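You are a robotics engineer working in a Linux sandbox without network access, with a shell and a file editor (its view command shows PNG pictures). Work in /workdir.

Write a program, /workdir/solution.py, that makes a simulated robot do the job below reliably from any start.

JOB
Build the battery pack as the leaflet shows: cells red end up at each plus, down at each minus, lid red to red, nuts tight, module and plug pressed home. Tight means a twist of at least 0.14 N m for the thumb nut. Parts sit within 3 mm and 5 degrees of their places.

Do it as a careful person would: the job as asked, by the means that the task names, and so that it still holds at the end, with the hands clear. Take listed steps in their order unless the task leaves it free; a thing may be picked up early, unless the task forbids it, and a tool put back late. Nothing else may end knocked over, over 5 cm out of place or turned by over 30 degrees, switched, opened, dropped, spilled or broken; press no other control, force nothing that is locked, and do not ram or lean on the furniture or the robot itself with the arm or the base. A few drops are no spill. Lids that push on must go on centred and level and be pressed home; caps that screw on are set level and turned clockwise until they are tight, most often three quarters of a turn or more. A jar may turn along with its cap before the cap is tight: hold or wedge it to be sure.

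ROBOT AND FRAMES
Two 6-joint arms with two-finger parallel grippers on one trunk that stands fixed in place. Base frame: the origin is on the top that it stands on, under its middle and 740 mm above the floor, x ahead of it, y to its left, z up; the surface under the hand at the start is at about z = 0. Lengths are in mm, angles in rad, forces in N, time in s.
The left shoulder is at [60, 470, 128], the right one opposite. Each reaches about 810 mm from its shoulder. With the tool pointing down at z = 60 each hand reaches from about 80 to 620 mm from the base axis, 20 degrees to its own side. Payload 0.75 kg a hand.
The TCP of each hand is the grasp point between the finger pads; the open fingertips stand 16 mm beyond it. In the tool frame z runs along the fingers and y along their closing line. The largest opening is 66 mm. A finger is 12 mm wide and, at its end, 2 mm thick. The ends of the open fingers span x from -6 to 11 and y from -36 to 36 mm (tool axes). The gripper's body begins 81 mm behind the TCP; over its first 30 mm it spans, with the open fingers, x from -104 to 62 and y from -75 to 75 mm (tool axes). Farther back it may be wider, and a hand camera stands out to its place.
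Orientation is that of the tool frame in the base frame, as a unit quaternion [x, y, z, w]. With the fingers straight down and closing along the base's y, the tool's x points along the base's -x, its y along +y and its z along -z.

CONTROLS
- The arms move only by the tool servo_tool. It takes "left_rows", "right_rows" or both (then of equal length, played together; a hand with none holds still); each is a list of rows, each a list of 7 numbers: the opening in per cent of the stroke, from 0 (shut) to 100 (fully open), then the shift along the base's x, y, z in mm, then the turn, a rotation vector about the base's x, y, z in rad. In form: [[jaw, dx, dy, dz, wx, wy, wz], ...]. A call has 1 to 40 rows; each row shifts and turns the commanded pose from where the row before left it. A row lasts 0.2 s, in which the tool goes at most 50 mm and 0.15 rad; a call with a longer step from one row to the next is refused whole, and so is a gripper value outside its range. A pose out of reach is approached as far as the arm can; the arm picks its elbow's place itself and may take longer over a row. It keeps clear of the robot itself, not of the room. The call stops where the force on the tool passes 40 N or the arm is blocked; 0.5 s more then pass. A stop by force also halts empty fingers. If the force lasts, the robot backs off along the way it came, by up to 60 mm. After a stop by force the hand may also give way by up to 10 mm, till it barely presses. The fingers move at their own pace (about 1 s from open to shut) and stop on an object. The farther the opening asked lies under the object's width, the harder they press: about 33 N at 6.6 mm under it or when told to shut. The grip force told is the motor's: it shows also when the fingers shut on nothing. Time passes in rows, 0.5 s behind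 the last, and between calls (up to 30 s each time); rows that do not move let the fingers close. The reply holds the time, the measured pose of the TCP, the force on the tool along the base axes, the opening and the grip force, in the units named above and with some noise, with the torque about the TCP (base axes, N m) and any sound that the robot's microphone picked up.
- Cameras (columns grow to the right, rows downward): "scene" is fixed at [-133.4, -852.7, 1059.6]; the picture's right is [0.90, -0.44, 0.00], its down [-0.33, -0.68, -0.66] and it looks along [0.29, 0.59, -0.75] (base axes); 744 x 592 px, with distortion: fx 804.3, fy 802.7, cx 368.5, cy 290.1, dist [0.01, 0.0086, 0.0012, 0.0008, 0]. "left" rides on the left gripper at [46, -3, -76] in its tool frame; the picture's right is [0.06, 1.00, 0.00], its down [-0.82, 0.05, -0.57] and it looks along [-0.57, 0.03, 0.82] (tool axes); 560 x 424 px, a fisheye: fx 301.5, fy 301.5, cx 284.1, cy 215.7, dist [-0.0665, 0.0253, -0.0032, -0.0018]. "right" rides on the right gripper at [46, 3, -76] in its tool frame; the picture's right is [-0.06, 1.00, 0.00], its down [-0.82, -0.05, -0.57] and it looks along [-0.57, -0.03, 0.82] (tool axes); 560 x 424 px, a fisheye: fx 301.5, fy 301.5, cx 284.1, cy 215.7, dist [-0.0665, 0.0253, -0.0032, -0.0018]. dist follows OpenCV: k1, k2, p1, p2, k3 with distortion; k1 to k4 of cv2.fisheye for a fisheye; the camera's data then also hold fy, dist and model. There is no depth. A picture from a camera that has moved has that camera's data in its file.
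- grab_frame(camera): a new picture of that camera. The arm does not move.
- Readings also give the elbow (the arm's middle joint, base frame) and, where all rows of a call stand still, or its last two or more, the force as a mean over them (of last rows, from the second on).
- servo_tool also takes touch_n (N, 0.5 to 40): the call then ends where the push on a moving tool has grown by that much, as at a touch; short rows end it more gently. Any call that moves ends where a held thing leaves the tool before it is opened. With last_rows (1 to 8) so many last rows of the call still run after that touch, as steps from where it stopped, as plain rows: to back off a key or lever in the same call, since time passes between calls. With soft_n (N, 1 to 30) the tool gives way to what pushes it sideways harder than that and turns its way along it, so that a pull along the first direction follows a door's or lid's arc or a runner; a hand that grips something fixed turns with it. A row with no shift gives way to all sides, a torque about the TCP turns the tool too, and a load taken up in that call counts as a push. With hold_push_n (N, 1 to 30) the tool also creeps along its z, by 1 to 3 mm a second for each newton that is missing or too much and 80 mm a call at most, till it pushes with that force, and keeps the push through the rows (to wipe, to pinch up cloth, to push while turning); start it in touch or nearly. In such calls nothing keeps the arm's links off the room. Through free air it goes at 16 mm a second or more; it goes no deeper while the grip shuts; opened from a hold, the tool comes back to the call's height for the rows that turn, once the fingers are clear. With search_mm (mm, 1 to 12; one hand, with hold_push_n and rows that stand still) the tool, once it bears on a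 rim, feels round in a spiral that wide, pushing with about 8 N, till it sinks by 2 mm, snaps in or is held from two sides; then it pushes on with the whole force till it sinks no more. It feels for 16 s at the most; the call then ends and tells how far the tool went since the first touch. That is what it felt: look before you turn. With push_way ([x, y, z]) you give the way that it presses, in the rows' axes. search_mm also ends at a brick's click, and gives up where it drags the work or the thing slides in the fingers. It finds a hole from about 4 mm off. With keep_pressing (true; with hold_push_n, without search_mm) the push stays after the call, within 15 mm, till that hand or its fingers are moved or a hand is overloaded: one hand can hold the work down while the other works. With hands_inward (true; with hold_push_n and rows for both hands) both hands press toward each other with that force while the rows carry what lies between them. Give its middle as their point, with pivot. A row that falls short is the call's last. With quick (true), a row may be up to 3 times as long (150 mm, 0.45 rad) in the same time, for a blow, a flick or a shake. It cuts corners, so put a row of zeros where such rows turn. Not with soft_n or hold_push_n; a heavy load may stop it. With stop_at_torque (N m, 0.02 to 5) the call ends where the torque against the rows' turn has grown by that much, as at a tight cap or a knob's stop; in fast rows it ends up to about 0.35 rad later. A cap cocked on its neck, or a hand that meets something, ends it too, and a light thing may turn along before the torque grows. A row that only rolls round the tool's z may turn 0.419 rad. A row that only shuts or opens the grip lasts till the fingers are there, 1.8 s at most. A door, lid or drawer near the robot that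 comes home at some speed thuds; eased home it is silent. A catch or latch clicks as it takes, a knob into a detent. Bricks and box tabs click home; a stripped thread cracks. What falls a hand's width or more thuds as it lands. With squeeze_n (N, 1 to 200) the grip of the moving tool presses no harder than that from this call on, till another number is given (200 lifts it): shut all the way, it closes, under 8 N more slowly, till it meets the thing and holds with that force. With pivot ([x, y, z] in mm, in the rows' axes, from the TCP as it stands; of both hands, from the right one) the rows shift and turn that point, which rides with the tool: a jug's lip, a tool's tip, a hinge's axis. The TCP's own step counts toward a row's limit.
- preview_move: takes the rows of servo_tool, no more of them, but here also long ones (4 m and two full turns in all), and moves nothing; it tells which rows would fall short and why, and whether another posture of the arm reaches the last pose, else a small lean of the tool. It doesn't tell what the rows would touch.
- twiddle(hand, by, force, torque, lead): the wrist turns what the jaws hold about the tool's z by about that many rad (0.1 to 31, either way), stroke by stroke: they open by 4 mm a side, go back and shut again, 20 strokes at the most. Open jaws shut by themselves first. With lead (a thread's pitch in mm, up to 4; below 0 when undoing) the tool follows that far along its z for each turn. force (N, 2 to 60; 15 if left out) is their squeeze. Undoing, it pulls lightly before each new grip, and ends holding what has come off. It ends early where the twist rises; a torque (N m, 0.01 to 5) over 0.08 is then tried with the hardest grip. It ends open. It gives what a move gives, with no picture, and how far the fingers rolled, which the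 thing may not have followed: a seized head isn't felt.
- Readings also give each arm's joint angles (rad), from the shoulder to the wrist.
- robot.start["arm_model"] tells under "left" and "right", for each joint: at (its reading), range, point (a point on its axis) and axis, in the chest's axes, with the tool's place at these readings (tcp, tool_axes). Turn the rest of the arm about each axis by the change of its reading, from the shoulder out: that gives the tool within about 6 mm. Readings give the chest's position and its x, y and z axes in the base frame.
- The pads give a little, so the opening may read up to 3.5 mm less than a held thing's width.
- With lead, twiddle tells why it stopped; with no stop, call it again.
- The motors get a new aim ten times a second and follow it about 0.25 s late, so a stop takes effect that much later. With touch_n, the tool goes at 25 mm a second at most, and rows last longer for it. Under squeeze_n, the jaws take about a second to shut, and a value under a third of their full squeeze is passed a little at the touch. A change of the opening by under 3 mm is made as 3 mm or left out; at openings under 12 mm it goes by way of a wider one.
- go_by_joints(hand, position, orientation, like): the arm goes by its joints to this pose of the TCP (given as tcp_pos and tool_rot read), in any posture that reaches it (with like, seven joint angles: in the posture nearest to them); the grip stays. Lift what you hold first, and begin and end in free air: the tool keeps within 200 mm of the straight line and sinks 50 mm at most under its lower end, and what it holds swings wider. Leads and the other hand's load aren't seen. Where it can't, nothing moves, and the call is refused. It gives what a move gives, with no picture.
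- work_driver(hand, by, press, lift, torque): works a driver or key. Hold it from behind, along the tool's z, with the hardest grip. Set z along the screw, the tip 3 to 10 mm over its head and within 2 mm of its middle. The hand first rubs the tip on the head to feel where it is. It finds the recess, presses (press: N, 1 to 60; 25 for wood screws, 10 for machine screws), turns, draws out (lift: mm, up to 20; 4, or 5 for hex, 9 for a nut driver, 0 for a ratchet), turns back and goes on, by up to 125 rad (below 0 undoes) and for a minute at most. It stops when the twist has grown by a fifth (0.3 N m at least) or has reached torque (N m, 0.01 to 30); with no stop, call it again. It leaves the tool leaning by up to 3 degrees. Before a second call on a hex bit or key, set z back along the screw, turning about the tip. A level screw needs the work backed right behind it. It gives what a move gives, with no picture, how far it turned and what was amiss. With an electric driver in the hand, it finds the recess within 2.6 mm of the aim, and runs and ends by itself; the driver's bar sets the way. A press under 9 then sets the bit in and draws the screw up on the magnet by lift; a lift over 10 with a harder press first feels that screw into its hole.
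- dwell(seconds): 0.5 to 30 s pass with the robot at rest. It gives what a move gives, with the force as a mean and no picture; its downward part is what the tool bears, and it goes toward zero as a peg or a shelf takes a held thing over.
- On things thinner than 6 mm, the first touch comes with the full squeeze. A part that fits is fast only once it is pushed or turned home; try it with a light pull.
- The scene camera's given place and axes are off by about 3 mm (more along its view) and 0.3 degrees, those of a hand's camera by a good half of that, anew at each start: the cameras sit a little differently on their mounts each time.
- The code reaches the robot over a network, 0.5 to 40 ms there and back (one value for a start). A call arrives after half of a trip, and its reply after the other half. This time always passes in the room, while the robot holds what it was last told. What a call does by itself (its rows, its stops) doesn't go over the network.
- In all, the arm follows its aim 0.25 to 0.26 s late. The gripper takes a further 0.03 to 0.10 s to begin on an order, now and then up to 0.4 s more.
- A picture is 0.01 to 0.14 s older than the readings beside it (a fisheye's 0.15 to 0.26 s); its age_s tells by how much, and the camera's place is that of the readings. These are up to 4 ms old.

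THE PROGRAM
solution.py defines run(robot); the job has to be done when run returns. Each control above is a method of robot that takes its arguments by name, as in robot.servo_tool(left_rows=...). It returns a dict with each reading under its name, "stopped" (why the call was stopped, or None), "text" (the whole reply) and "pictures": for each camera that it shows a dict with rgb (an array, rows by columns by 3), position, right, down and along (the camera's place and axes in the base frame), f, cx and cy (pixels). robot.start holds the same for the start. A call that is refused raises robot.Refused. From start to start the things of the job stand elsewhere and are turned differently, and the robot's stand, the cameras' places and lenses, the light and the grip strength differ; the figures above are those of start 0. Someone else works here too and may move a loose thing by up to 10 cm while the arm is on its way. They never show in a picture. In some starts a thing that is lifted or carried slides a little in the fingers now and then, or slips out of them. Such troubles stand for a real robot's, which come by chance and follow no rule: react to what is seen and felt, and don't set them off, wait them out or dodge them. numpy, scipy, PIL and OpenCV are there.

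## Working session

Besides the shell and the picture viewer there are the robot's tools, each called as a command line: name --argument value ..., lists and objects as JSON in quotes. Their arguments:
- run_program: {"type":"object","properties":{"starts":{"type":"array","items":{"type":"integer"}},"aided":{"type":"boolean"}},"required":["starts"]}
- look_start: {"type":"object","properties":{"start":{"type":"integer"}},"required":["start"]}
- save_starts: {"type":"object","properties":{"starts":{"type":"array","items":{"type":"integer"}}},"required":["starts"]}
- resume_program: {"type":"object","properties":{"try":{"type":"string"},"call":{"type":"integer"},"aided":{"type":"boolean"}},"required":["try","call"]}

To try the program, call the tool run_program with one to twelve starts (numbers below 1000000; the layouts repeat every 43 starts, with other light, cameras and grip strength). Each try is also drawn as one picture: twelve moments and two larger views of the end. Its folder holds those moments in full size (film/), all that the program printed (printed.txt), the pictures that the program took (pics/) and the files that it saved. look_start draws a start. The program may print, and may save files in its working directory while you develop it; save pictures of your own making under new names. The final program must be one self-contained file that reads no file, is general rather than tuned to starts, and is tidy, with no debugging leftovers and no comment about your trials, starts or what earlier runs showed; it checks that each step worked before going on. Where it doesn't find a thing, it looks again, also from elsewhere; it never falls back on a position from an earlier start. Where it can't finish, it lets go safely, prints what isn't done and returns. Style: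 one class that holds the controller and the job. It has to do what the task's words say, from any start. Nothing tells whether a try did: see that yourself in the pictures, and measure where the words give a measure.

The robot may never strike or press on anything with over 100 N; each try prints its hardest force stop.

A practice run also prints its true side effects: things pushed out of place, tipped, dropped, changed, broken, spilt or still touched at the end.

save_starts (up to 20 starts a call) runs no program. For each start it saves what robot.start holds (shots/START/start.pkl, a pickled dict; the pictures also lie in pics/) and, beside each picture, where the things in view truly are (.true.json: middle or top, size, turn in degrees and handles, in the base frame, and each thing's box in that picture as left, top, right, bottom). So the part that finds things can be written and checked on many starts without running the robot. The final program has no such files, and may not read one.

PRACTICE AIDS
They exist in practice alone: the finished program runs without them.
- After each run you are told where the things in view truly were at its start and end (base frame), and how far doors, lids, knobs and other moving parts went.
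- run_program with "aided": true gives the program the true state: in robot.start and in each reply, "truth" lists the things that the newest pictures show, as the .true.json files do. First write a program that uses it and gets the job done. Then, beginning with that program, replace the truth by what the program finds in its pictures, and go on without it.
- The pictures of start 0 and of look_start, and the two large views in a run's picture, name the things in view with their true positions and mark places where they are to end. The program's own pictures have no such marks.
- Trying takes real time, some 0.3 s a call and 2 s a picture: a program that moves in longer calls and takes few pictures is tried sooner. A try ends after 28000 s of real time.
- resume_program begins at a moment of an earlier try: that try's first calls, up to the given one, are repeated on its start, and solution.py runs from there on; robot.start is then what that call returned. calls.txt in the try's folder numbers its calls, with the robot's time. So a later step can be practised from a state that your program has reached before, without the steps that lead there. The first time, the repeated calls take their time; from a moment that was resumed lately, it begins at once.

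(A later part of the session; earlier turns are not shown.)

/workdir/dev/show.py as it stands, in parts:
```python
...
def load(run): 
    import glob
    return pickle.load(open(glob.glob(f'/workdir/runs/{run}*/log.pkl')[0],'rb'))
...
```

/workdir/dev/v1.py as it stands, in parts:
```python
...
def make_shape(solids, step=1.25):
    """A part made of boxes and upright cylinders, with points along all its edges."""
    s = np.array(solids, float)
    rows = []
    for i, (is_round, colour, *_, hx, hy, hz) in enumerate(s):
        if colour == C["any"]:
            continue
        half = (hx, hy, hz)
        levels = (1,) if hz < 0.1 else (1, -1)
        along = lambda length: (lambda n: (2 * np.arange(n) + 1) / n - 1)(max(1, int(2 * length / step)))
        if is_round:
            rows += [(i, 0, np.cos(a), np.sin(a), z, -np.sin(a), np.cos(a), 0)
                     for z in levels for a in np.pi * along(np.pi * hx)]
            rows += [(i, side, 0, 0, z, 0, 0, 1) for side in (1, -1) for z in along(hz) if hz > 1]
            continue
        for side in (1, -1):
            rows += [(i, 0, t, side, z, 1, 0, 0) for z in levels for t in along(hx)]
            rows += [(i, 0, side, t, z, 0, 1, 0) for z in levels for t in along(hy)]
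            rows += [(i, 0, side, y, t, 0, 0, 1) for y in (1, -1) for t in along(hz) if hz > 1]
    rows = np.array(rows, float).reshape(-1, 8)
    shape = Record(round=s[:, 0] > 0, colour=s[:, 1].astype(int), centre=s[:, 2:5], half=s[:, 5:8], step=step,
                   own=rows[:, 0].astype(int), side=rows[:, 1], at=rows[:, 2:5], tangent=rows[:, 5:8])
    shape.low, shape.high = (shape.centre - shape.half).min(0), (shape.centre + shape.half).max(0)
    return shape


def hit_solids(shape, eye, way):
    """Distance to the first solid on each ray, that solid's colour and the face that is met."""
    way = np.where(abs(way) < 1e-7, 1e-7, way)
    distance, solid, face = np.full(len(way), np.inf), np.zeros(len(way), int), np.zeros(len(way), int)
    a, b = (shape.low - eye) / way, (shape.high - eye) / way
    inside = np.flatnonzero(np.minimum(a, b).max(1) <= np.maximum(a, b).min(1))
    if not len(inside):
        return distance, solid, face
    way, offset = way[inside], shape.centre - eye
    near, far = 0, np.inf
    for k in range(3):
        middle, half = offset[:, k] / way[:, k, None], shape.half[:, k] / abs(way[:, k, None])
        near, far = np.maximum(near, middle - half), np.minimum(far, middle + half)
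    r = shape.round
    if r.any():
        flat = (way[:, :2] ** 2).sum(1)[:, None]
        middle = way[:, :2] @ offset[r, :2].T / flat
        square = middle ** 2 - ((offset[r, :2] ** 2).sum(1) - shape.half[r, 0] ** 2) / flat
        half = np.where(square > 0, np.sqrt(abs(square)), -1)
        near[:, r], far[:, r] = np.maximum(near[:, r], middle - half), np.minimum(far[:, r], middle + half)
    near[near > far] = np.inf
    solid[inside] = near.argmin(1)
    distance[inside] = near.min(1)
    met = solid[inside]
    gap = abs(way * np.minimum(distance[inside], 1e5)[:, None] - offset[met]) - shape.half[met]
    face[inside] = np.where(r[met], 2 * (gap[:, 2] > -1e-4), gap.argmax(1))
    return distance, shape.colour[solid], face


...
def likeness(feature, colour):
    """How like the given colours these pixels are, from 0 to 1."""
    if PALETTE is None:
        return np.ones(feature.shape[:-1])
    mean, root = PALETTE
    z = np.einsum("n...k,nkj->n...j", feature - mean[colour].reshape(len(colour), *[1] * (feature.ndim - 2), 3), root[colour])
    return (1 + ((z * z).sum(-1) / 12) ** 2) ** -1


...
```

```bash
mkdir -p /workdir/dev/src; cd /workdir/dev/src
cat > 10_geometry.py <<'E'
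"""Builds the battery pack with two soft arms and their hand cameras.

The parts are found by colour and then followed by their edges. One Kalman filter holds the places of all parts and
the errors of both arms, so every picture also calibrates the arm that took it. Lengths are in mm, angles in rad.
"""
from types import SimpleNamespace

import cv2
import numpy as np
from scipy.spatial.transform import Rotation

X, Y, Z = np.eye(3)


class Record(SimpleNamespace):
    """Named fields; two records are the same only if they are one."""
    __eq__, __ne__, __hash__ = object.__eq__, object.__ne__, object.__hash__


# ---------------------------------------------------------------- poses and lenses

def turn(vector):
    return cv2.Rodrigues(np.asarray(vector, float))[0]


def pose(position=(0, 0, 0), axes=np.eye(3)):
    result = np.eye(4)
    result[:3, :3], result[:3, 3] = axes, position
    return result


def spin(axis, angle):
    return pose(axes=turn(axis * angle))


def inverse(t):
    return pose(-t[:3, :3].T @ t[:3, 3], t[:3, :3].T)


def apply(t, points):
    return np.asarray(points, float) @ t[:3, :3].T + t[:3, 3]


def raised(t, height):
    result = t.copy()
    result[..., 2, 3] += height
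    return result


def twist(v):
    return pose(v[:3], turn(v[3:]))


def untwist(t):
    return np.r_[t[:3, 3], Rotation.from_matrix(t[:3, :3]).as_rotvec()]


def adjoint(t):
    """Carries a small shift and turn from a frame into that frame's parent."""
    axes = t[:3, :3]
    return np.block([[axes, np.cross(t[:3, 3], axes.T).T], [np.zeros((3, 3)), axes]])


def length(v):
    return np.linalg.norm(v, axis=-1)


def unit(v):
    return v / np.maximum(length(v), 1e-12)[..., None]


def lens_of(picture):
    return Record(f=np.array([picture["f"], picture.get("fy", picture["f"])]),
                  centre=np.array([picture["cx"], picture["cy"]]), k=np.asarray(picture["dist"], float))


def camera_pose(picture):
    axes = np.column_stack([picture[name] for name in ("right", "down", "along")])
    return pose(picture["position"], Rotation.from_matrix(axes).as_matrix())


def fisheye_gain(lens, angle):
    s = np.minimum(angle * angle, 1.96)
    return 1 + s * (lens.k[0] + s * (lens.k[1] + s * (lens.k[2] + s * lens.k[3])))


def project(lens, points):
    """Pixels of points given in the camera's frame."""
    radius = np.maximum(np.hypot(points[..., 0], points[..., 1]), 1e-9)
    angle = np.arctan2(radius, points[..., 2])
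    return points[..., :2] * (angle * fisheye_gain(lens, angle) / radius)[..., None] * lens.f + lens.centre


def rays(lens, pixels):
    """Unit rays through pixels, in the camera's frame."""
    flat = (np.asarray(pixels, float) - lens.centre) / lens.f
    angle = radius = np.maximum(length(flat), 1e-9)
    for _ in range(5):
        angle = radius / fisheye_gain(lens, angle)
    return np.concatenate([flat * (np.sin(angle) / radius)[..., None], np.cos(angle)[..., None]], -1)

E
cat > 20_parts.py <<'E'

# ---------------------------------------------------------------- the parts

TABLE, STEEL, BLACK, RED, WHITE, YELLOW, GREEN, TEAL, BRASS, ORANGE, BLUE, GREY, DARK, PIT, ANY = range(15)
SOCKETS = (np.arange(6) - 2.5) * 22.15
STUDS = (-79.1, 79.1)
STAND_HOLES = [(x, y) for x in (-38, 0, 38) for y in (-20, 20)]
CELL_FLOOR, BLOCK_TOP, STAND_TOP, POST_TOP, STUD_TOP = 5.1, 23.1, 20, 62.7, 91
CELL_HALF, SPACER_HEIGHT, LID_HEIGHT, HEADER_TOP = 32.5, 12, 10.3, 19
MODULE_X, PLUG_X = -22, 35.6


def box(colour, x, y, z):
    return [0, colour, *[(a + b) / 2 for a, b in (x, y, z)], *[abs(b - a) / 2 for a, b in (x, y, z)]]


def disc(colour, x, y, radius, z):
    return [1, colour, x, y, (z[0] + z[1]) / 2, radius, radius, abs(z[1] - z[0]) / 2]


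def span(width, middle=0.0):
    return middle - width / 2, middle + width / 2


def paint(z, layer=1):
    return z + 0.02 * (layer - 1), z + 0.02 * layer


def make_shape(solids, step=1.25):
    """A part made of boxes and upright cylinders, with points along all its edges."""
    def along(half):
        count = max(1, int(2 * half / step))
        return (2 * np.arange(count) + 1) / count - 1

    solids, rows = np.array(solids, float), []
    for i, (is_round, colour, *_, hx, hy, hz) in enumerate(solids):
        levels, heights = (1,) if hz < 0.1 else (1, -1), along(hz) if hz > 1 else ()
        if is_round:
            rows += [(i, 0, np.cos(a), np.sin(a), z, -np.sin(a), np.cos(a), 0)
                     for z in levels for a in np.pi * along(np.pi * hx)]
            rows += [(i, side, 0, 0, z, 0, 0, 1) for side in (1, -1) for z in heights]
        elif colour != ANY:
            for side in (1, -1):
                rows += [(i, 0, t, side, z, 1, 0, 0) for z in levels for t in along(hx)]
                rows += [(i, 0, side, t, z, 0, 1, 0) for z in levels for t in along(hy)]
                rows += [(i, 0, side, y, t, 0, 0, 1) for y in (1, -1) for t in heights]
    rows, centre, half = np.array(rows, float), solids[:, 2:5], solids[:, 5:8]
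    low, high = (centre - half).min(0), (centre + half).max(0)
    return Record(round=solids[:, 0] > 0, colour=solids[:, 1].astype(int), centre=centre, half=half, step=step,
                  own=rows[:, 0].astype(int), side=rows[:, 1], at=rows[:, 2:5], tangent=rows[:, 5:8],
                  low=low, high=high, middle=(low + high) / 2, radius=length(high - low) / 2)


def cradle_solids():
    solids = [box(STEEL, span(196), span(72), (0, CELL_FLOOR)),
              box(BLACK, span(137.3), span(30.4), (CELL_FLOOR, BLOCK_TOP)),
              box(RED, span(9.5, -93.35), span(60.8), paint(CELL_FLOOR))]
    for i, x in enumerate(SOCKETS):
        solids += [disc(PIT, x, 0, 10.4, paint(BLOCK_TOP)),
                   box(DARK if i % 2 else RED, span(16.3, x), span(16.2, -25.2), paint(CELL_FLOOR)),
                   box(WHITE, span(11, x), span(2.7, -25.2), paint(CELL_FLOOR, 2))]
        if i % 2 == 0:
            solids += [box(WHITE, span(2.7, x), span(11, -25.2), paint(CELL_FLOOR, 2))]
    for x in STUDS:
        solids += [disc(STEEL, x, 0, 5.1, (CELL_FLOOR, POST_TOP)), disc(STEEL, x, 0, 2.4, (POST_TOP, STUD_TOP))]
    return solids


def lid_solids():
    solids = [box(WHITE, span(174), span(30), (0, LID_HEIGHT)), box(GREEN, span(134.1), span(27.6), paint(LID_HEIGHT))]
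    solids += [box(RED, (-87.02, -68.1), (7.4 * side, 15.02 * side), (0, LID_HEIGHT + 0.02)) for side in (1, -1)]
    solids += [disc(DARK, x, 0, 3.6, paint(LID_HEIGHT)) for x in STUDS]
    for x, y, long, wide in ((MODULE_X, 8.5, 36.4, 9.4), (MODULE_X, -8.5, 24.5, 9.2), (PLUG_X, 0, 17.8, 11.7)):
        solids += [box(BLACK, span(long, x), span(wide, y), (LID_HEIGHT + 0.02, HEADER_TOP)),
                   box(PIT, span(long - 3, x), span(wide - 3, y), paint(HEADER_TOP))]
    return solids


SHAPES = {kind: make_shape(solids) for kind, solids in dict(
    cradle=cradle_solids(),
    stand=[box(GREY, span(116), span(80), (0, STAND_TOP))]
    + [disc(DARK, x, y, 9.9, paint(STAND_TOP)) for x, y in STAND_HOLES],
    cell=[disc(TEAL, 0, 0, 9, span(2 * CELL_HALF)), disc(RED, 0, 0, 9.03, (25.2, 30.8)),
          disc(RED, 0, 0, 8, paint(CELL_HALF)), disc(STEEL, 0, 0, 3.4, paint(CELL_HALF, 2)),
          disc(STEEL, 0, 0, 6.9, (-CELL_HALF - 0.25, -CELL_HALF))],
    spacer=[box(YELLOW, span(174), span(30), (0, SPACER_HEIGHT))]
    + [disc(ANY, x, 0, 10.2, paint(SPACER_HEIGHT)) for x in SOCKETS]
    + [disc(ANY, x, 0, 3.6, paint(SPACER_HEIGHT)) for x in STUDS],
    lid=lid_solids(),
    nut=[disc(BRASS, 0, 0, 10.1, (6.9, 16)), disc(BRASS, 0, 0, 6.7, (0, 6.9)), disc(PIT, 0, 0, 2.7, paint(16))],
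    module=[box(BLUE, span(46), span(26), (8.1, 9.3)), box(STEEL, span(29.4, -5), span(12.5), (9.3, 18.2)),
            box(BLACK, span(7.2, 16.2), span(5.1), (9.3, 10.5)), box(BLACK, span(32.4), span(4.5, 8.5), (0, 8.1)),
            box(BLACK, span(20.5), span(4.5, -8.5), (0, 8.1))],
    plug=[box(ORANGE, span(18.6), span(11.4), (8.1, 22.5)), box(ORANGE, span(14), span(7.1), (0, 8.1)),
          box(ANY, span(12), span(3), (22.5, 32))]).items()}


def gaps(shape, points):
    """Signed distance from points, given in the part's frame, to the part."""
    nearest = np.full(points.shape[:-1], np.inf)
    for is_round, centre, half in zip(shape.round, shape.centre, shape.half):
        if half[2] > 0.2:
            out = abs(points - centre) - half
            if is_round:
                out[..., 0], out[..., 1] = length(points[..., :2] - centre[:2]) - half[0], -np.inf
            nearest = np.minimum(nearest, length(np.maximum(out, 0)) + np.minimum(out.max(-1), 0))
    return nearest

E
python - <<'E'
import pickle,numpy as np
m,r=pickle.load(open('/workdir/dev/pal.pkl','rb'))
names="table steel black red white yellow green teal brass orange blue grey dark pit".split()
for i,n in enumerate(names):
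    S=np.linalg.inv(r[i]@r[i].T);sd=np.sqrt(np.diag(S));print(n,m[i].round(3).tolist(),sd.round(3).tolist(),(S/np.outer(sd,sd))[[0,0,1],[1,2,2]].round(2).tolist())
E
```

```text
table [5.757, -0.09, 0.124] [0.201, 0.014, 0.014] [-0.05, 0.0, -0.1]
steel [5.923, -0.036, 0.046] [0.295, 0.015, 0.015] [0.06, -0.14, -0.17]
black [5.178, -0.033, 0.044] [0.261, 0.014, 0.014] [0.11, -0.1, 0.03]
red [5.616, 0.254, 0.021] [0.183, 0.066, 0.016] [-0.29, 0.05, -0.43]
white [6.199, -0.025, 0.032] [0.244, 0.025, 0.015] [0.05, -0.29, -0.18]
yellow [5.862, 0.043, -0.202] [0.299, 0.018, 0.045] [0.34, -0.26, -0.62]
green [5.049, -0.214, -0.083] [0.251, 0.054, 0.033] [0.61, 0.57, 0.89]
teal [5.472, -0.213, 0.041] [0.286, 0.07, 0.016] [0.38, -0.06, -0.15]
brass [5.599, 0.03, -0.159] [0.202, 0.032, 0.04] [0.63, -0.5, -0.77]
orange [5.657, 0.19, -0.092] [0.23, 0.048, 0.049] [0.21, -0.37, -0.89]
blue [5.443, -0.115, 0.266] [0.214, 0.026, 0.047] [0.19, -0.19, -0.8]
grey [5.944, -0.041, 0.043] [0.241, 0.014, 0.017] [0.28, -0.34, -0.23]
dark [5.273, -0.034, 0.04] [0.271, 0.013, 0.014] [0.01, 0.06, -0.0]
pit [4.226, -0.029, 0.041] [0.392, 0.016, 0.02] [-0.11, 0.15, 0.1]
```

```bash
cd /workdir/dev/src
cat > 30_vision.py <<'E'

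# ---------------------------------------------------------------- comparing parts with pictures

TABLE_RGB = np.array([78, 116, 165.0])
# Per colour, once the table is balanced to TABLE_RGB: log brightness, redness, blueness; their spreads; and the
# correlation of redness with blueness.
PALETTE = np.array([
    [5.76, -0.090, 0.124, 0.20, 0.014, 0.014, -0.10],
    [5.92, -0.036, 0.046, 0.30, 0.015, 0.015, -0.17],
    [5.18, -0.033, 0.044, 0.26, 0.014, 0.014, 0.03],
    [5.62, 0.254, 0.021, 0.18, 0.066, 0.016, -0.43],
    [6.20, -0.025, 0.032, 0.24, 0.025, 0.015, -0.18],
    [5.86, 0.043, -0.202, 0.30, 0.018, 0.045, -0.62],
    [5.05, -0.214, -0.083, 0.25, 0.054, 0.033, 0.85],
    [5.47, -0.213, 0.041, 0.29, 0.070, 0.016, -0.15],
    [5.60, 0.030, -0.159, 0.20, 0.032, 0.040, -0.77],
    [5.66, 0.190, -0.092, 0.23, 0.048, 0.049, -0.85],
    [5.44, -0.115, 0.266, 0.21, 0.026, 0.047, -0.80],
    [5.94, -0.041, 0.043, 0.24, 0.014, 0.017, -0.23],
    [5.27, -0.034, 0.040, 0.27, 0.013, 0.014, 0.00],
    [4.23, -0.029, 0.041, 0.39, 0.016, 0.020, 0.10],
    [0, 0, 0, 1e3, 1e3, 1e3, 0]], np.float32)
# A finger in the tool's frame, y counted outward from the opening: its corners, and the edges that the camera sees.
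FINGER_CORNERS = np.array([[9, 0, 16.4], [-1.5, 0, 16], [8.3, 3.4, 16], [-26.4, 6.9, -53], [-25, 9, -62], [0, 26, -75],
                           [19.5, 25, -38], [22.5, 23.5, -61], [27.5, 23.5, -58], [28.5, 23.7, -46], [28.3, 5, -47]])
FINGER_EDGES = np.array([[[8.53, 3.82, 15], [17.44, 21.1, -28]], [[9, 0.06, 16.51], [0.7, -0.15, 16.09]],
                         [[-1.88, 0.05, 15], [-23.52, 6.07, -45]]])


def hit_solids(shape, eye, way):
    """Distance to the first solid on each ray, that solid's colour and the face that is met."""
    way = np.where(abs(way) < 1e-7, 1e-7, way)
    distance, solid, face = np.full(len(way), np.inf), np.zeros(len(way), int), np.zeros(len(way), int)
    a, b = (shape.low - eye) / way, (shape.high - eye) / way
    inside = np.flatnonzero(np.minimum(a, b).max(1).clip(0) <= np.maximum(a, b).min(1))
    if len(inside):
        way, offset, is_round = way[inside], shape.centre - eye, shape.round
        near, far = 0, np.inf
        for k in range(3):
            middle, half = offset[:, k] / way[:, k, None], shape.half[:, k] / abs(way[:, k, None])
            near, far = np.maximum(near, middle - half), np.minimum(far, middle + half)
        flat = (way[:, :2] ** 2).sum(1)[:, None]
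        middle = way[:, :2] @ offset[is_round, :2].T / flat
        square = middle ** 2 - ((offset[is_round, :2] ** 2).sum(1) - shape.half[is_round, 0] ** 2) / flat
        half = np.where(square > 0, np.sqrt(abs(square)), -1)
        near[:, is_round] = np.maximum(near[:, is_round], middle - half)
        near[:, is_round] += np.where(near[:, is_round] > middle + half, np.inf, 0)
        near[near > far] = np.inf
        solid[inside], distance[inside] = near.argmin(1), near.min(1)
        met = solid[inside]
        gap = abs(way * np.minimum(distance[inside], 1e5)[:, None] - offset[met]) - shape.half[met]
        face[inside] = np.where(is_round[met], 2 * (gap[:, 2] > -1e-4), gap.argmax(1))
    return distance, shape.colour[solid], face


def cast(scene, camera, way):
    """Distance, colour, face and number of the part that each ray (camera's frame) meets first; the table is -1."""
    way = way @ camera[:3, :3].T
    distance, colour = np.full(len(way), np.inf), np.where(way[:, 2] < -0.1, TABLE, ANY)
    face, number = np.zeros(len(way), int), np.full(len(way), -1)
    for i, (shape, where) in enumerate(scene):
        offset = apply(where, shape.middle) - camera[:3, 3]
        near = np.flatnonzero((way @ offset).clip(0) ** 2 >= offset @ offset - shape.radius ** 2)
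        if len(near):
            met = hit_solids(shape, apply(inverse(where), camera[:3, 3]), way[near] @ where[:3, :3])
            first = met[0] < distance[near]
            near = near[first]
            distance[near], colour[near], face[near], number[near] = *(a[first] for a in met), i
    return distance, colour, face, number


def on_finger(points, side, opening):
    return (points + [0, opening / 2, 0]) * [1, side, 1]


def finger_mask(lens, size, mount, opening):
    mask = np.zeros(size, np.uint8)
    for side in (1, -1):
        corners = apply(inverse(mount), on_finger(FINGER_CORNERS, side, opening))
        for piece in (corners[:8], corners[[4, 5, 7, 8, 9, 10]]):
            lines = np.concatenate([piece[:, None] * t + piece * (1 - t) for t in (0, 0.25, 0.5)]).reshape(-1, 3)
            cv2.fillConvexPoly(mask, cv2.convexHull(project(lens, lines).round().astype(np.int32)), 1)
    return cv2.dilate(mask, cv2.getStructuringElement(cv2.MORPH_ELLIPSE, (7, 7))) > 0


def make_view(picture, mount, opening):
    """A picture with its colours balanced on the table, and the part of it that the fingers leave free."""
    rgb, lens = picture["rgb"].astype(np.float32), lens_of(picture)
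    y, x = np.indices(rgb.shape[:2])
    free = ~finger_mask(lens, x.shape, mount, opening) & (np.hypot(*(np.stack([x, y], -1) - lens.centre).T).T < 292)
    free[:3] = free[-3:] = free[:, :3] = free[:, -3:] = False
    few = rgb[::4, ::4][free[::4, ::4]]
    red, green, blue = few.T
    table = few[(blue > 1.35 * red) & (green > 1.12 * red) & (blue > 1.15 * green) & (blue > 60)]
    gain = TABLE_RGB / np.median(table, axis=0) if len(table) > 100 else np.ones(3)
    return Record(rgb=cv2.GaussianBlur(rgb * gain.astype(np.float32), (0, 0), 0.6), lens=lens, free=free, camera=None)


def usable(view, pixel):
    height, width = view.free.shape
    x, y = pixel[..., 0].round().astype(int), pixel[..., 1].round().astype(int)
    return view.free[y.clip(0, height - 1), x.clip(0, width - 1)]


def sample(image, pixel):
    pixel = pixel.astype(np.float32)
    return cv2.remap(image, pixel[..., 0], pixel[..., 1], cv2.INTER_LINEAR, borderMode=cv2.BORDER_REPLICATE)


def features(rgb):
    total = rgb.sum(-1) + 24
    return np.stack([np.log(total), (rgb[..., 0] - rgb[..., 1]) / total, (rgb[..., 2] - rgb[..., 1]) / total], -1)


def likeness(feature, colour):
    """How like the given colours these pixels are, from 0 to 1."""
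    known = PALETTE[colour]
    bright, red, blue = np.moveaxis((feature - known[..., :3]) / known[..., 3:6], -1, 0)
    link = known[..., 6]
    return 1 / (1 + ((bright ** 2 + red ** 2 + (blue - link * red) ** 2 / (1 - link ** 2)) / 12) ** 2)


def normals(lens, seen, tangent):
    along = project(lens, seen + 0.1 * tangent) - project(lens, seen)
    return along[:, ::-1] * [1, -1]


def visible_edges(view, scene, number):
    """Points on one part's visible edges: their places in the part, their normals and the colours on both sides."""
    shape, where = scene[number]
    to_camera = inverse(view.camera) @ where
    eye = inverse(to_camera)[:3, 3]
    skip = max(1, int(3 * length(eye) / view.lens.f[0] / shape.step))
    own, side, at, tangent = (a[::skip].copy() for a in (shape.own, shape.side, shape.at, shape.tangent))
    flank = side != 0
    out = eye[:2] - shape.centre[own[flank], :2]
    angle = np.arctan2(out[:, 1], out[:, 0]) + side[flank] * np.arccos(
        np.minimum(shape.half[own[flank], 0] / np.maximum(length(out), 1e-6), 1))
    at[flank, 0], at[flank, 1] = np.cos(angle), np.sin(angle)
    point = shape.centre[own] + shape.half[own] * at
    seen = apply(to_camera, point)
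    pixel, depth = project(view.lens, seen), length(seen)
    normal = normals(view.lens, seen, tangent @ to_camera[:3, :3].T)
    keep = np.flatnonzero(usable(view, pixel) & (length(normal) * depth > 0.01 * view.lens.f[0]))
    keep = keep[cast(scene, view.camera, unit(seen[keep]))[0] > depth[keep] - 0.3]
    normal = unit(normal[keep])
    beside = pixel[keep] + np.array([-2.4, -0.4, 0.4, 2.4])[:, None, None] * normal
    _, colour, face, _ = (a.reshape(4, -1) for a in cast(scene, view.camera, rays(view.lens, beside.reshape(-1, 2))))
    look = np.where(colour[1] == colour[2], colour * 3 + face, colour)
    clean = (look[0] == look[1]) & (look[2] == look[3]) & (look[1] != look[2])
    edges = Record(point=point[keep[clean]], normal=normal[clean], colours=colour[1:3, clean].T)
    return place_edges(view, edges, where)


def place_edges(view, edges, where):
    """Sets the edges' pixels, and their slope: how far they move along their normals as the part shifts and turns."""
    to_camera = inverse(view.camera) @ where
    seen = apply(to_camera, edges.point)
    edges.pixel = project(view.lens, seen)
    moved = project(view.lens, seen + 0.01 * to_camera[:3, :3].T[:, None])
    shift = 100 * ((moved - edges.pixel) * edges.normal).sum(2).T
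    edges.slope = np.hstack([shift, np.cross(edges.point, shift)])
    return edges


def edge_scores(view, edges, reach):
    """How much each place along each normal, in half pixels, looks like that edge; the steepness and contrast there."""
    offsets = np.arange(-2 * reach - 5, 2 * reach + 6) / 2
    pixel = edges.pixel[:, None] + offsets[:, None] * edges.normal[:, None]
    along = edges.normal[:, None, ::-1] * [1, -1]
    line = sum(sample(view.rgb, pixel + k * along) for k in (-1, 0, 1)) / 3
    light = line ** 2 / 128
    steep, contrast = length(light[:, 6:-4] - light[:, 4:-6]), length(line[:, 10:] - line[:, :-10])
    feature = features(line)
    like = likeness(feature[:, :-10], edges.colours[:, :1]) * likeness(feature[:, 10:], edges.colours[:, 1:])
    peak = steep / (cv2.dilate(steep, np.ones((1, 11))) + 1e-3)
    score = like * contrast ** 2 / (contrast ** 2 + 18 ** 2) * peak ** 2 * usable(view, pixel[:, 5:-5])
    return score.astype(np.float32), steep, contrast


def nearest_edges(view, edges, reach):
    """The best edge near each point: its offset along the normal, and its weight."""
    score, steep, contrast = edge_scores(view, edges, reach + 2)
    offsets = np.arange(score.shape[1]) / 2 - reach - 2
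    score[:, :2] = score[:, -2:] = 0
    score[:, 2:-2] *= (steep[:, 2:-2] >= steep[:, 1:-3]) & (steep[:, 2:-2] > steep[:, 3:-1])
    rows = np.arange(len(score))
    best = (score * np.exp(-0.5 * (offsets / (0.8 * reach)) ** 2)).argmax(1).clip(2, len(offsets) - 3)
    a, b, c = (steep[rows, best + k] for k in (-2, 0, 2))
    fine = (0.5 * (a - c) / np.minimum(a - 2 * b + c, -1e-3)).clip(-0.6, 0.6)
    return offsets[best] + fine, score[rows, best] * np.minimum(contrast[rows, best] / 60, 1)


def search_edges(view, edges, effect, random):
    """The mix of the given unit changes that brings most edges onto their like in the picture (cross-entropy)."""
    reach = int(np.clip(3 * np.percentile(length(effect), 70) + 2, 4, 45))
    score, size = edge_scores(view, edges, reach)[0], effect.shape[1]
    mean, root = np.zeros(size), 1.3 * np.eye(size)
    for blur in (reach / 3, reach / 5, reach / 8, reach / 12, 1.5, 1):
        blurred = np.pad(cv2.GaussianBlur(score, (0, 1), max(blur, 1)), ((0, 0), (1, 1)))
        tries = mean + random.standard_normal((200 * size, size)) @ root.T
        columns = (2 * (tries @ effect.T + reach) + 1.5).astype(int).clip(0, blurred.shape[1] - 1)
        total = blurred[np.arange(len(score)), columns].sum(1) * np.exp(-0.01 * (tries ** 2).sum(1))
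        best = tries[np.argsort(-total)[:10 * size]]
        mean, root = best.mean(0), np.linalg.cholesky(1.5 * np.atleast_2d(np.cov(best.T)) + 1e-4 * np.eye(size))
    return mean


def agreement(view, scene, number):
    """How well the picture's colours fit one part's visible surface, from 0 to 1, and that surface's pixels."""
    shape, where = scene[number]
    corners = np.stack(np.meshgrid(*np.linspace(shape.low, shape.high, 3).T), -1).reshape(-1, 3)
    outline = project(view.lens, apply(inverse(view.camera) @ where, corners)).clip(0, view.free.shape[::-1])
    low, high = outline.min(0), outline.max(0)
    step = max(1.0, np.sqrt(np.prod(high - low) / 1500))
    pixel = np.mgrid[low[0]:high[0]:step, low[1]:high[1]:step].reshape(2, -1).T
    pixel = pixel[usable(view, pixel)]
    _, colour, _, met = cast(scene, view.camera, rays(view.lens, pixel))
    own = (met == number) & (colour != ANY)
    if not own.any():
        return 0.0, 0.0
    like = likeness(features(sample(view.rgb, pixel[own][None])[0]), colour[own])
    return float(like.mean()), own.sum() * step ** 2


def measure_mount(view, mount, opening):
    """The camera's true place on the tool, from the outlines of the open fingers."""
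    counts, spread, change = (30, 12, 30), np.array([1.5, 1.5, 3, 0.003, 0.003, 0.003]), np.zeros(6)
    line = np.concatenate([np.linspace(a, b, n) for (a, b), n in zip(FINGER_EDGES, counts)])
    tangent = np.repeat(unit(FINGER_EDGES[:, 1] - FINGER_EDGES[:, 0]), counts, 0)
    point = np.concatenate([on_finger(line, side, opening) for side in (1, -1)])
    inner = np.concatenate([on_finger(0 * line + [4, 5, 0], side, opening) for side in (1, -1)])
    tangent, rows = np.concatenate([tangent, tangent * [1, -1, 1]]), np.arange(len(point))
    for reach in (20, 14, 8, 5, 3, 3):
        to_camera = inverse(mount @ twist(change))
        seen = apply(to_camera, point)
        pixel, normal = project(view.lens, seen), unit(normals(view.lens, seen, tangent @ to_camera[:3, :3].T))
        normal *= np.sign(((pixel - project(view.lens, apply(to_camera, inner))) * normal).sum(1))[:, None]
        offsets = np.arange(-2 * reach - 4, 2 * reach + 5) / 2
        grey = sample(view.rgb, pixel[:, None] + offsets[:, None] * normal[:, None]).mean(2)
        steep = (grey[:, 2:] ** 2 - grey[:, :-2] ** 2) / 128
        best = ((grey[:, 6:-2] + 8) / (grey[:, 2:-6] + 8)).argmax(1) + 3
        for _ in range(2):
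            best = (best + np.argmax([steep[rows, best + k] for k in (-1, 0, 1)], 0) - 1).clip(2, steep.shape[1] - 3)
        a, b, c = (steep[rows, best + k] for k in (-2, 0, 2))
        found = offsets[best + 1] + (0.5 * (a - c) / np.minimum(a - 2 * b + c, -1e-3)).clip(-0.6, 0.6)
        shift = 100 * ((project(view.lens, seen + 0.01 * np.eye(3)[:, None]) - pixel) * normal).sum(2).T
        slope, step = -np.hstack([shift, np.cross(seen, shift)]), np.zeros(6)
        for scale in (reach / 2, reach / 4, reach / 6):
            weighted = slope.T * (np.clip(b / 25, 0, 1) / (1 + ((found - slope @ step) / scale) ** 2))
            step = np.linalg.solve(weighted @ slope + np.diag(spread ** -2), weighted @ found - change / spread ** 2)
        change += step
    return mount @ twist(change)

E
cat > 40_arm.py <<'E'

# ---------------------------------------------------------------- the arms

SHOULDERS = dict(left=np.array([60, 470, 128.1]), right=np.array([60, -470, 128.1]))
JOINT_AXES = (Z, Y, Y, Z, Y, Z)
LINKS = np.array([[0, 0, 0], [59.55, 0, 300], [0, 0, 200], [0, 0, 100], [0, 0, 104.7], [0, 0, 95]])
UPPER_ARM, FOREARM, HAND = length(LINKS[1]), 300.0, 199.7
ELBOW_OFFSET = np.arctan2(LINKS[1, 0], LINKS[1, 2])
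JOINT_LOW, JOINT_HIGH = np.array([[-2.7, -1.5, 0.52, -1.9, 0.3, -2.98], [2.7, 1.17, 2.9, 1.9, 2.14, 2.98]])
FRICTION = np.array([6, 7.5, 7.5, 2.5, 2, 5]) * 1e-3
STROKE = 66.1


def chain(joints):
    """The frames of the six joints and of the tool, from the shoulder."""
    frames, end = [], np.eye(4)
    for axis, angle, link in zip(JOINT_AXES, joints, LINKS):
        frames.append(end @ spin(axis, angle))
        end = frames[-1] @ pose(link)
    return frames + [end]


def solve_joints(tools):
    """Joint angles, elbow up, for tool poses given from the shoulder; out of reach the elbow comes out straight."""
    axes = tools[..., :3, :3]
    wrist = tools[..., :3, 3] - HAND * axes[..., 2]
    swing, out = np.arctan2(wrist[..., 1], wrist[..., 0]), length(wrist[..., :2])
    bend = np.arccos(((length(wrist) ** 2 - UPPER_ARM ** 2 - FOREARM ** 2) / (2 * UPPER_ARM * FOREARM)).clip(-1, 1))
    lean = np.arctan2(out, wrist[..., 2]) - np.arctan2(FOREARM * np.sin(bend), UPPER_ARM + FOREARM * np.cos(bend))
    forearm = Rotation.from_euler("ZY", np.stack([swing, lean + bend], -1).reshape(-1, 2)).as_matrix()
    rest = np.swapaxes(forearm.reshape(axes.shape), -1, -2) @ axes
    return np.stack([swing, lean - ELBOW_OFFSET, bend + ELBOW_OFFSET, np.arctan2(rest[..., 1, 2], rest[..., 0, 2]),
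                     np.arccos(rest[..., 2, 2].clip(-1, 1)), np.arctan2(rest[..., 2, 1], -rest[..., 2, 0])], -1)


def finger_balls():
    balls = []
    for z in (14.5, 12, 9, 5.5, 1.5, -3, -8.5, -15, -23, -32, -43, -56):
        back, front = -0.36 * (16 - z), 9.7 + 0.21 * (16 - z)
        inner, outer = 0.1 * (16 - z), min(2.7 + 0.4 * (16 - z), 28)
        radius = (outer - inner) / 2
        balls += [(x, inner + radius, z, radius) for x in np.linspace(back + radius * 0.8, front - radius * 0.8, 4)]
    return np.array(balls)


FINGER_BALLS = finger_balls()
BODY_BALLS = np.array([(x, y, -97, 22) for x in (-20, 10, 40) for y in (-54, -27, 0, 27, 54)]
                      + [(x, y, z, 24) for x, z in ((-50, -110), (-82, -105), (-85, -135)) for y in (-12, 12)]
                      + [(0, 0, z, 45) for z in (-130, -165, -200, -215)], float)


def hand_balls(opening):
    """Balls that fill the gripper, in the tool's frame: x, y, z and radius."""
    finger = FINGER_BALLS + [0, opening / 2, 0, 0]
    return np.concatenate([finger, finger * [1, -1, 1, 1], BODY_BALLS])


def part_balls(shape):
    """Balls that roughly fill a part."""
    size = shape.high - shape.low
    radius = size.min() / 2
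    lines = [np.linspace(low + radius, high - radius, 1 + int(np.ceil((high - low) / radius - 2.1)))
             for low, high in zip(shape.low, shape.high)]
    centres = np.stack(np.meshgrid(*lines), -1).reshape(-1, 3)
    return np.c_[centres, np.full(len(centres), radius)]


TRUNK = [(make_shape([disc(ANY, 0, 0, 49, (0, 45)), disc(ANY, 0, 0, 42, (45, 105))]), np.eye(4)),
         (make_shape([disc(ANY, 0, 0, 28, (0, 560))]), pose((0, 0, 85), turn(-0.38 * Y)))]
TRUNK += [(make_shape([disc(ANY, 0, 0, 115, (0, 14)), disc(ANY, 0, 0, 75, (14, 170)),
                       box(ANY, (-215, 0), span(110), (0, 55))]), pose(shoulder * [1, 1, 0]))
          for shoulder in SHOULDERS.values()]
E
```

```text
(no output)
```

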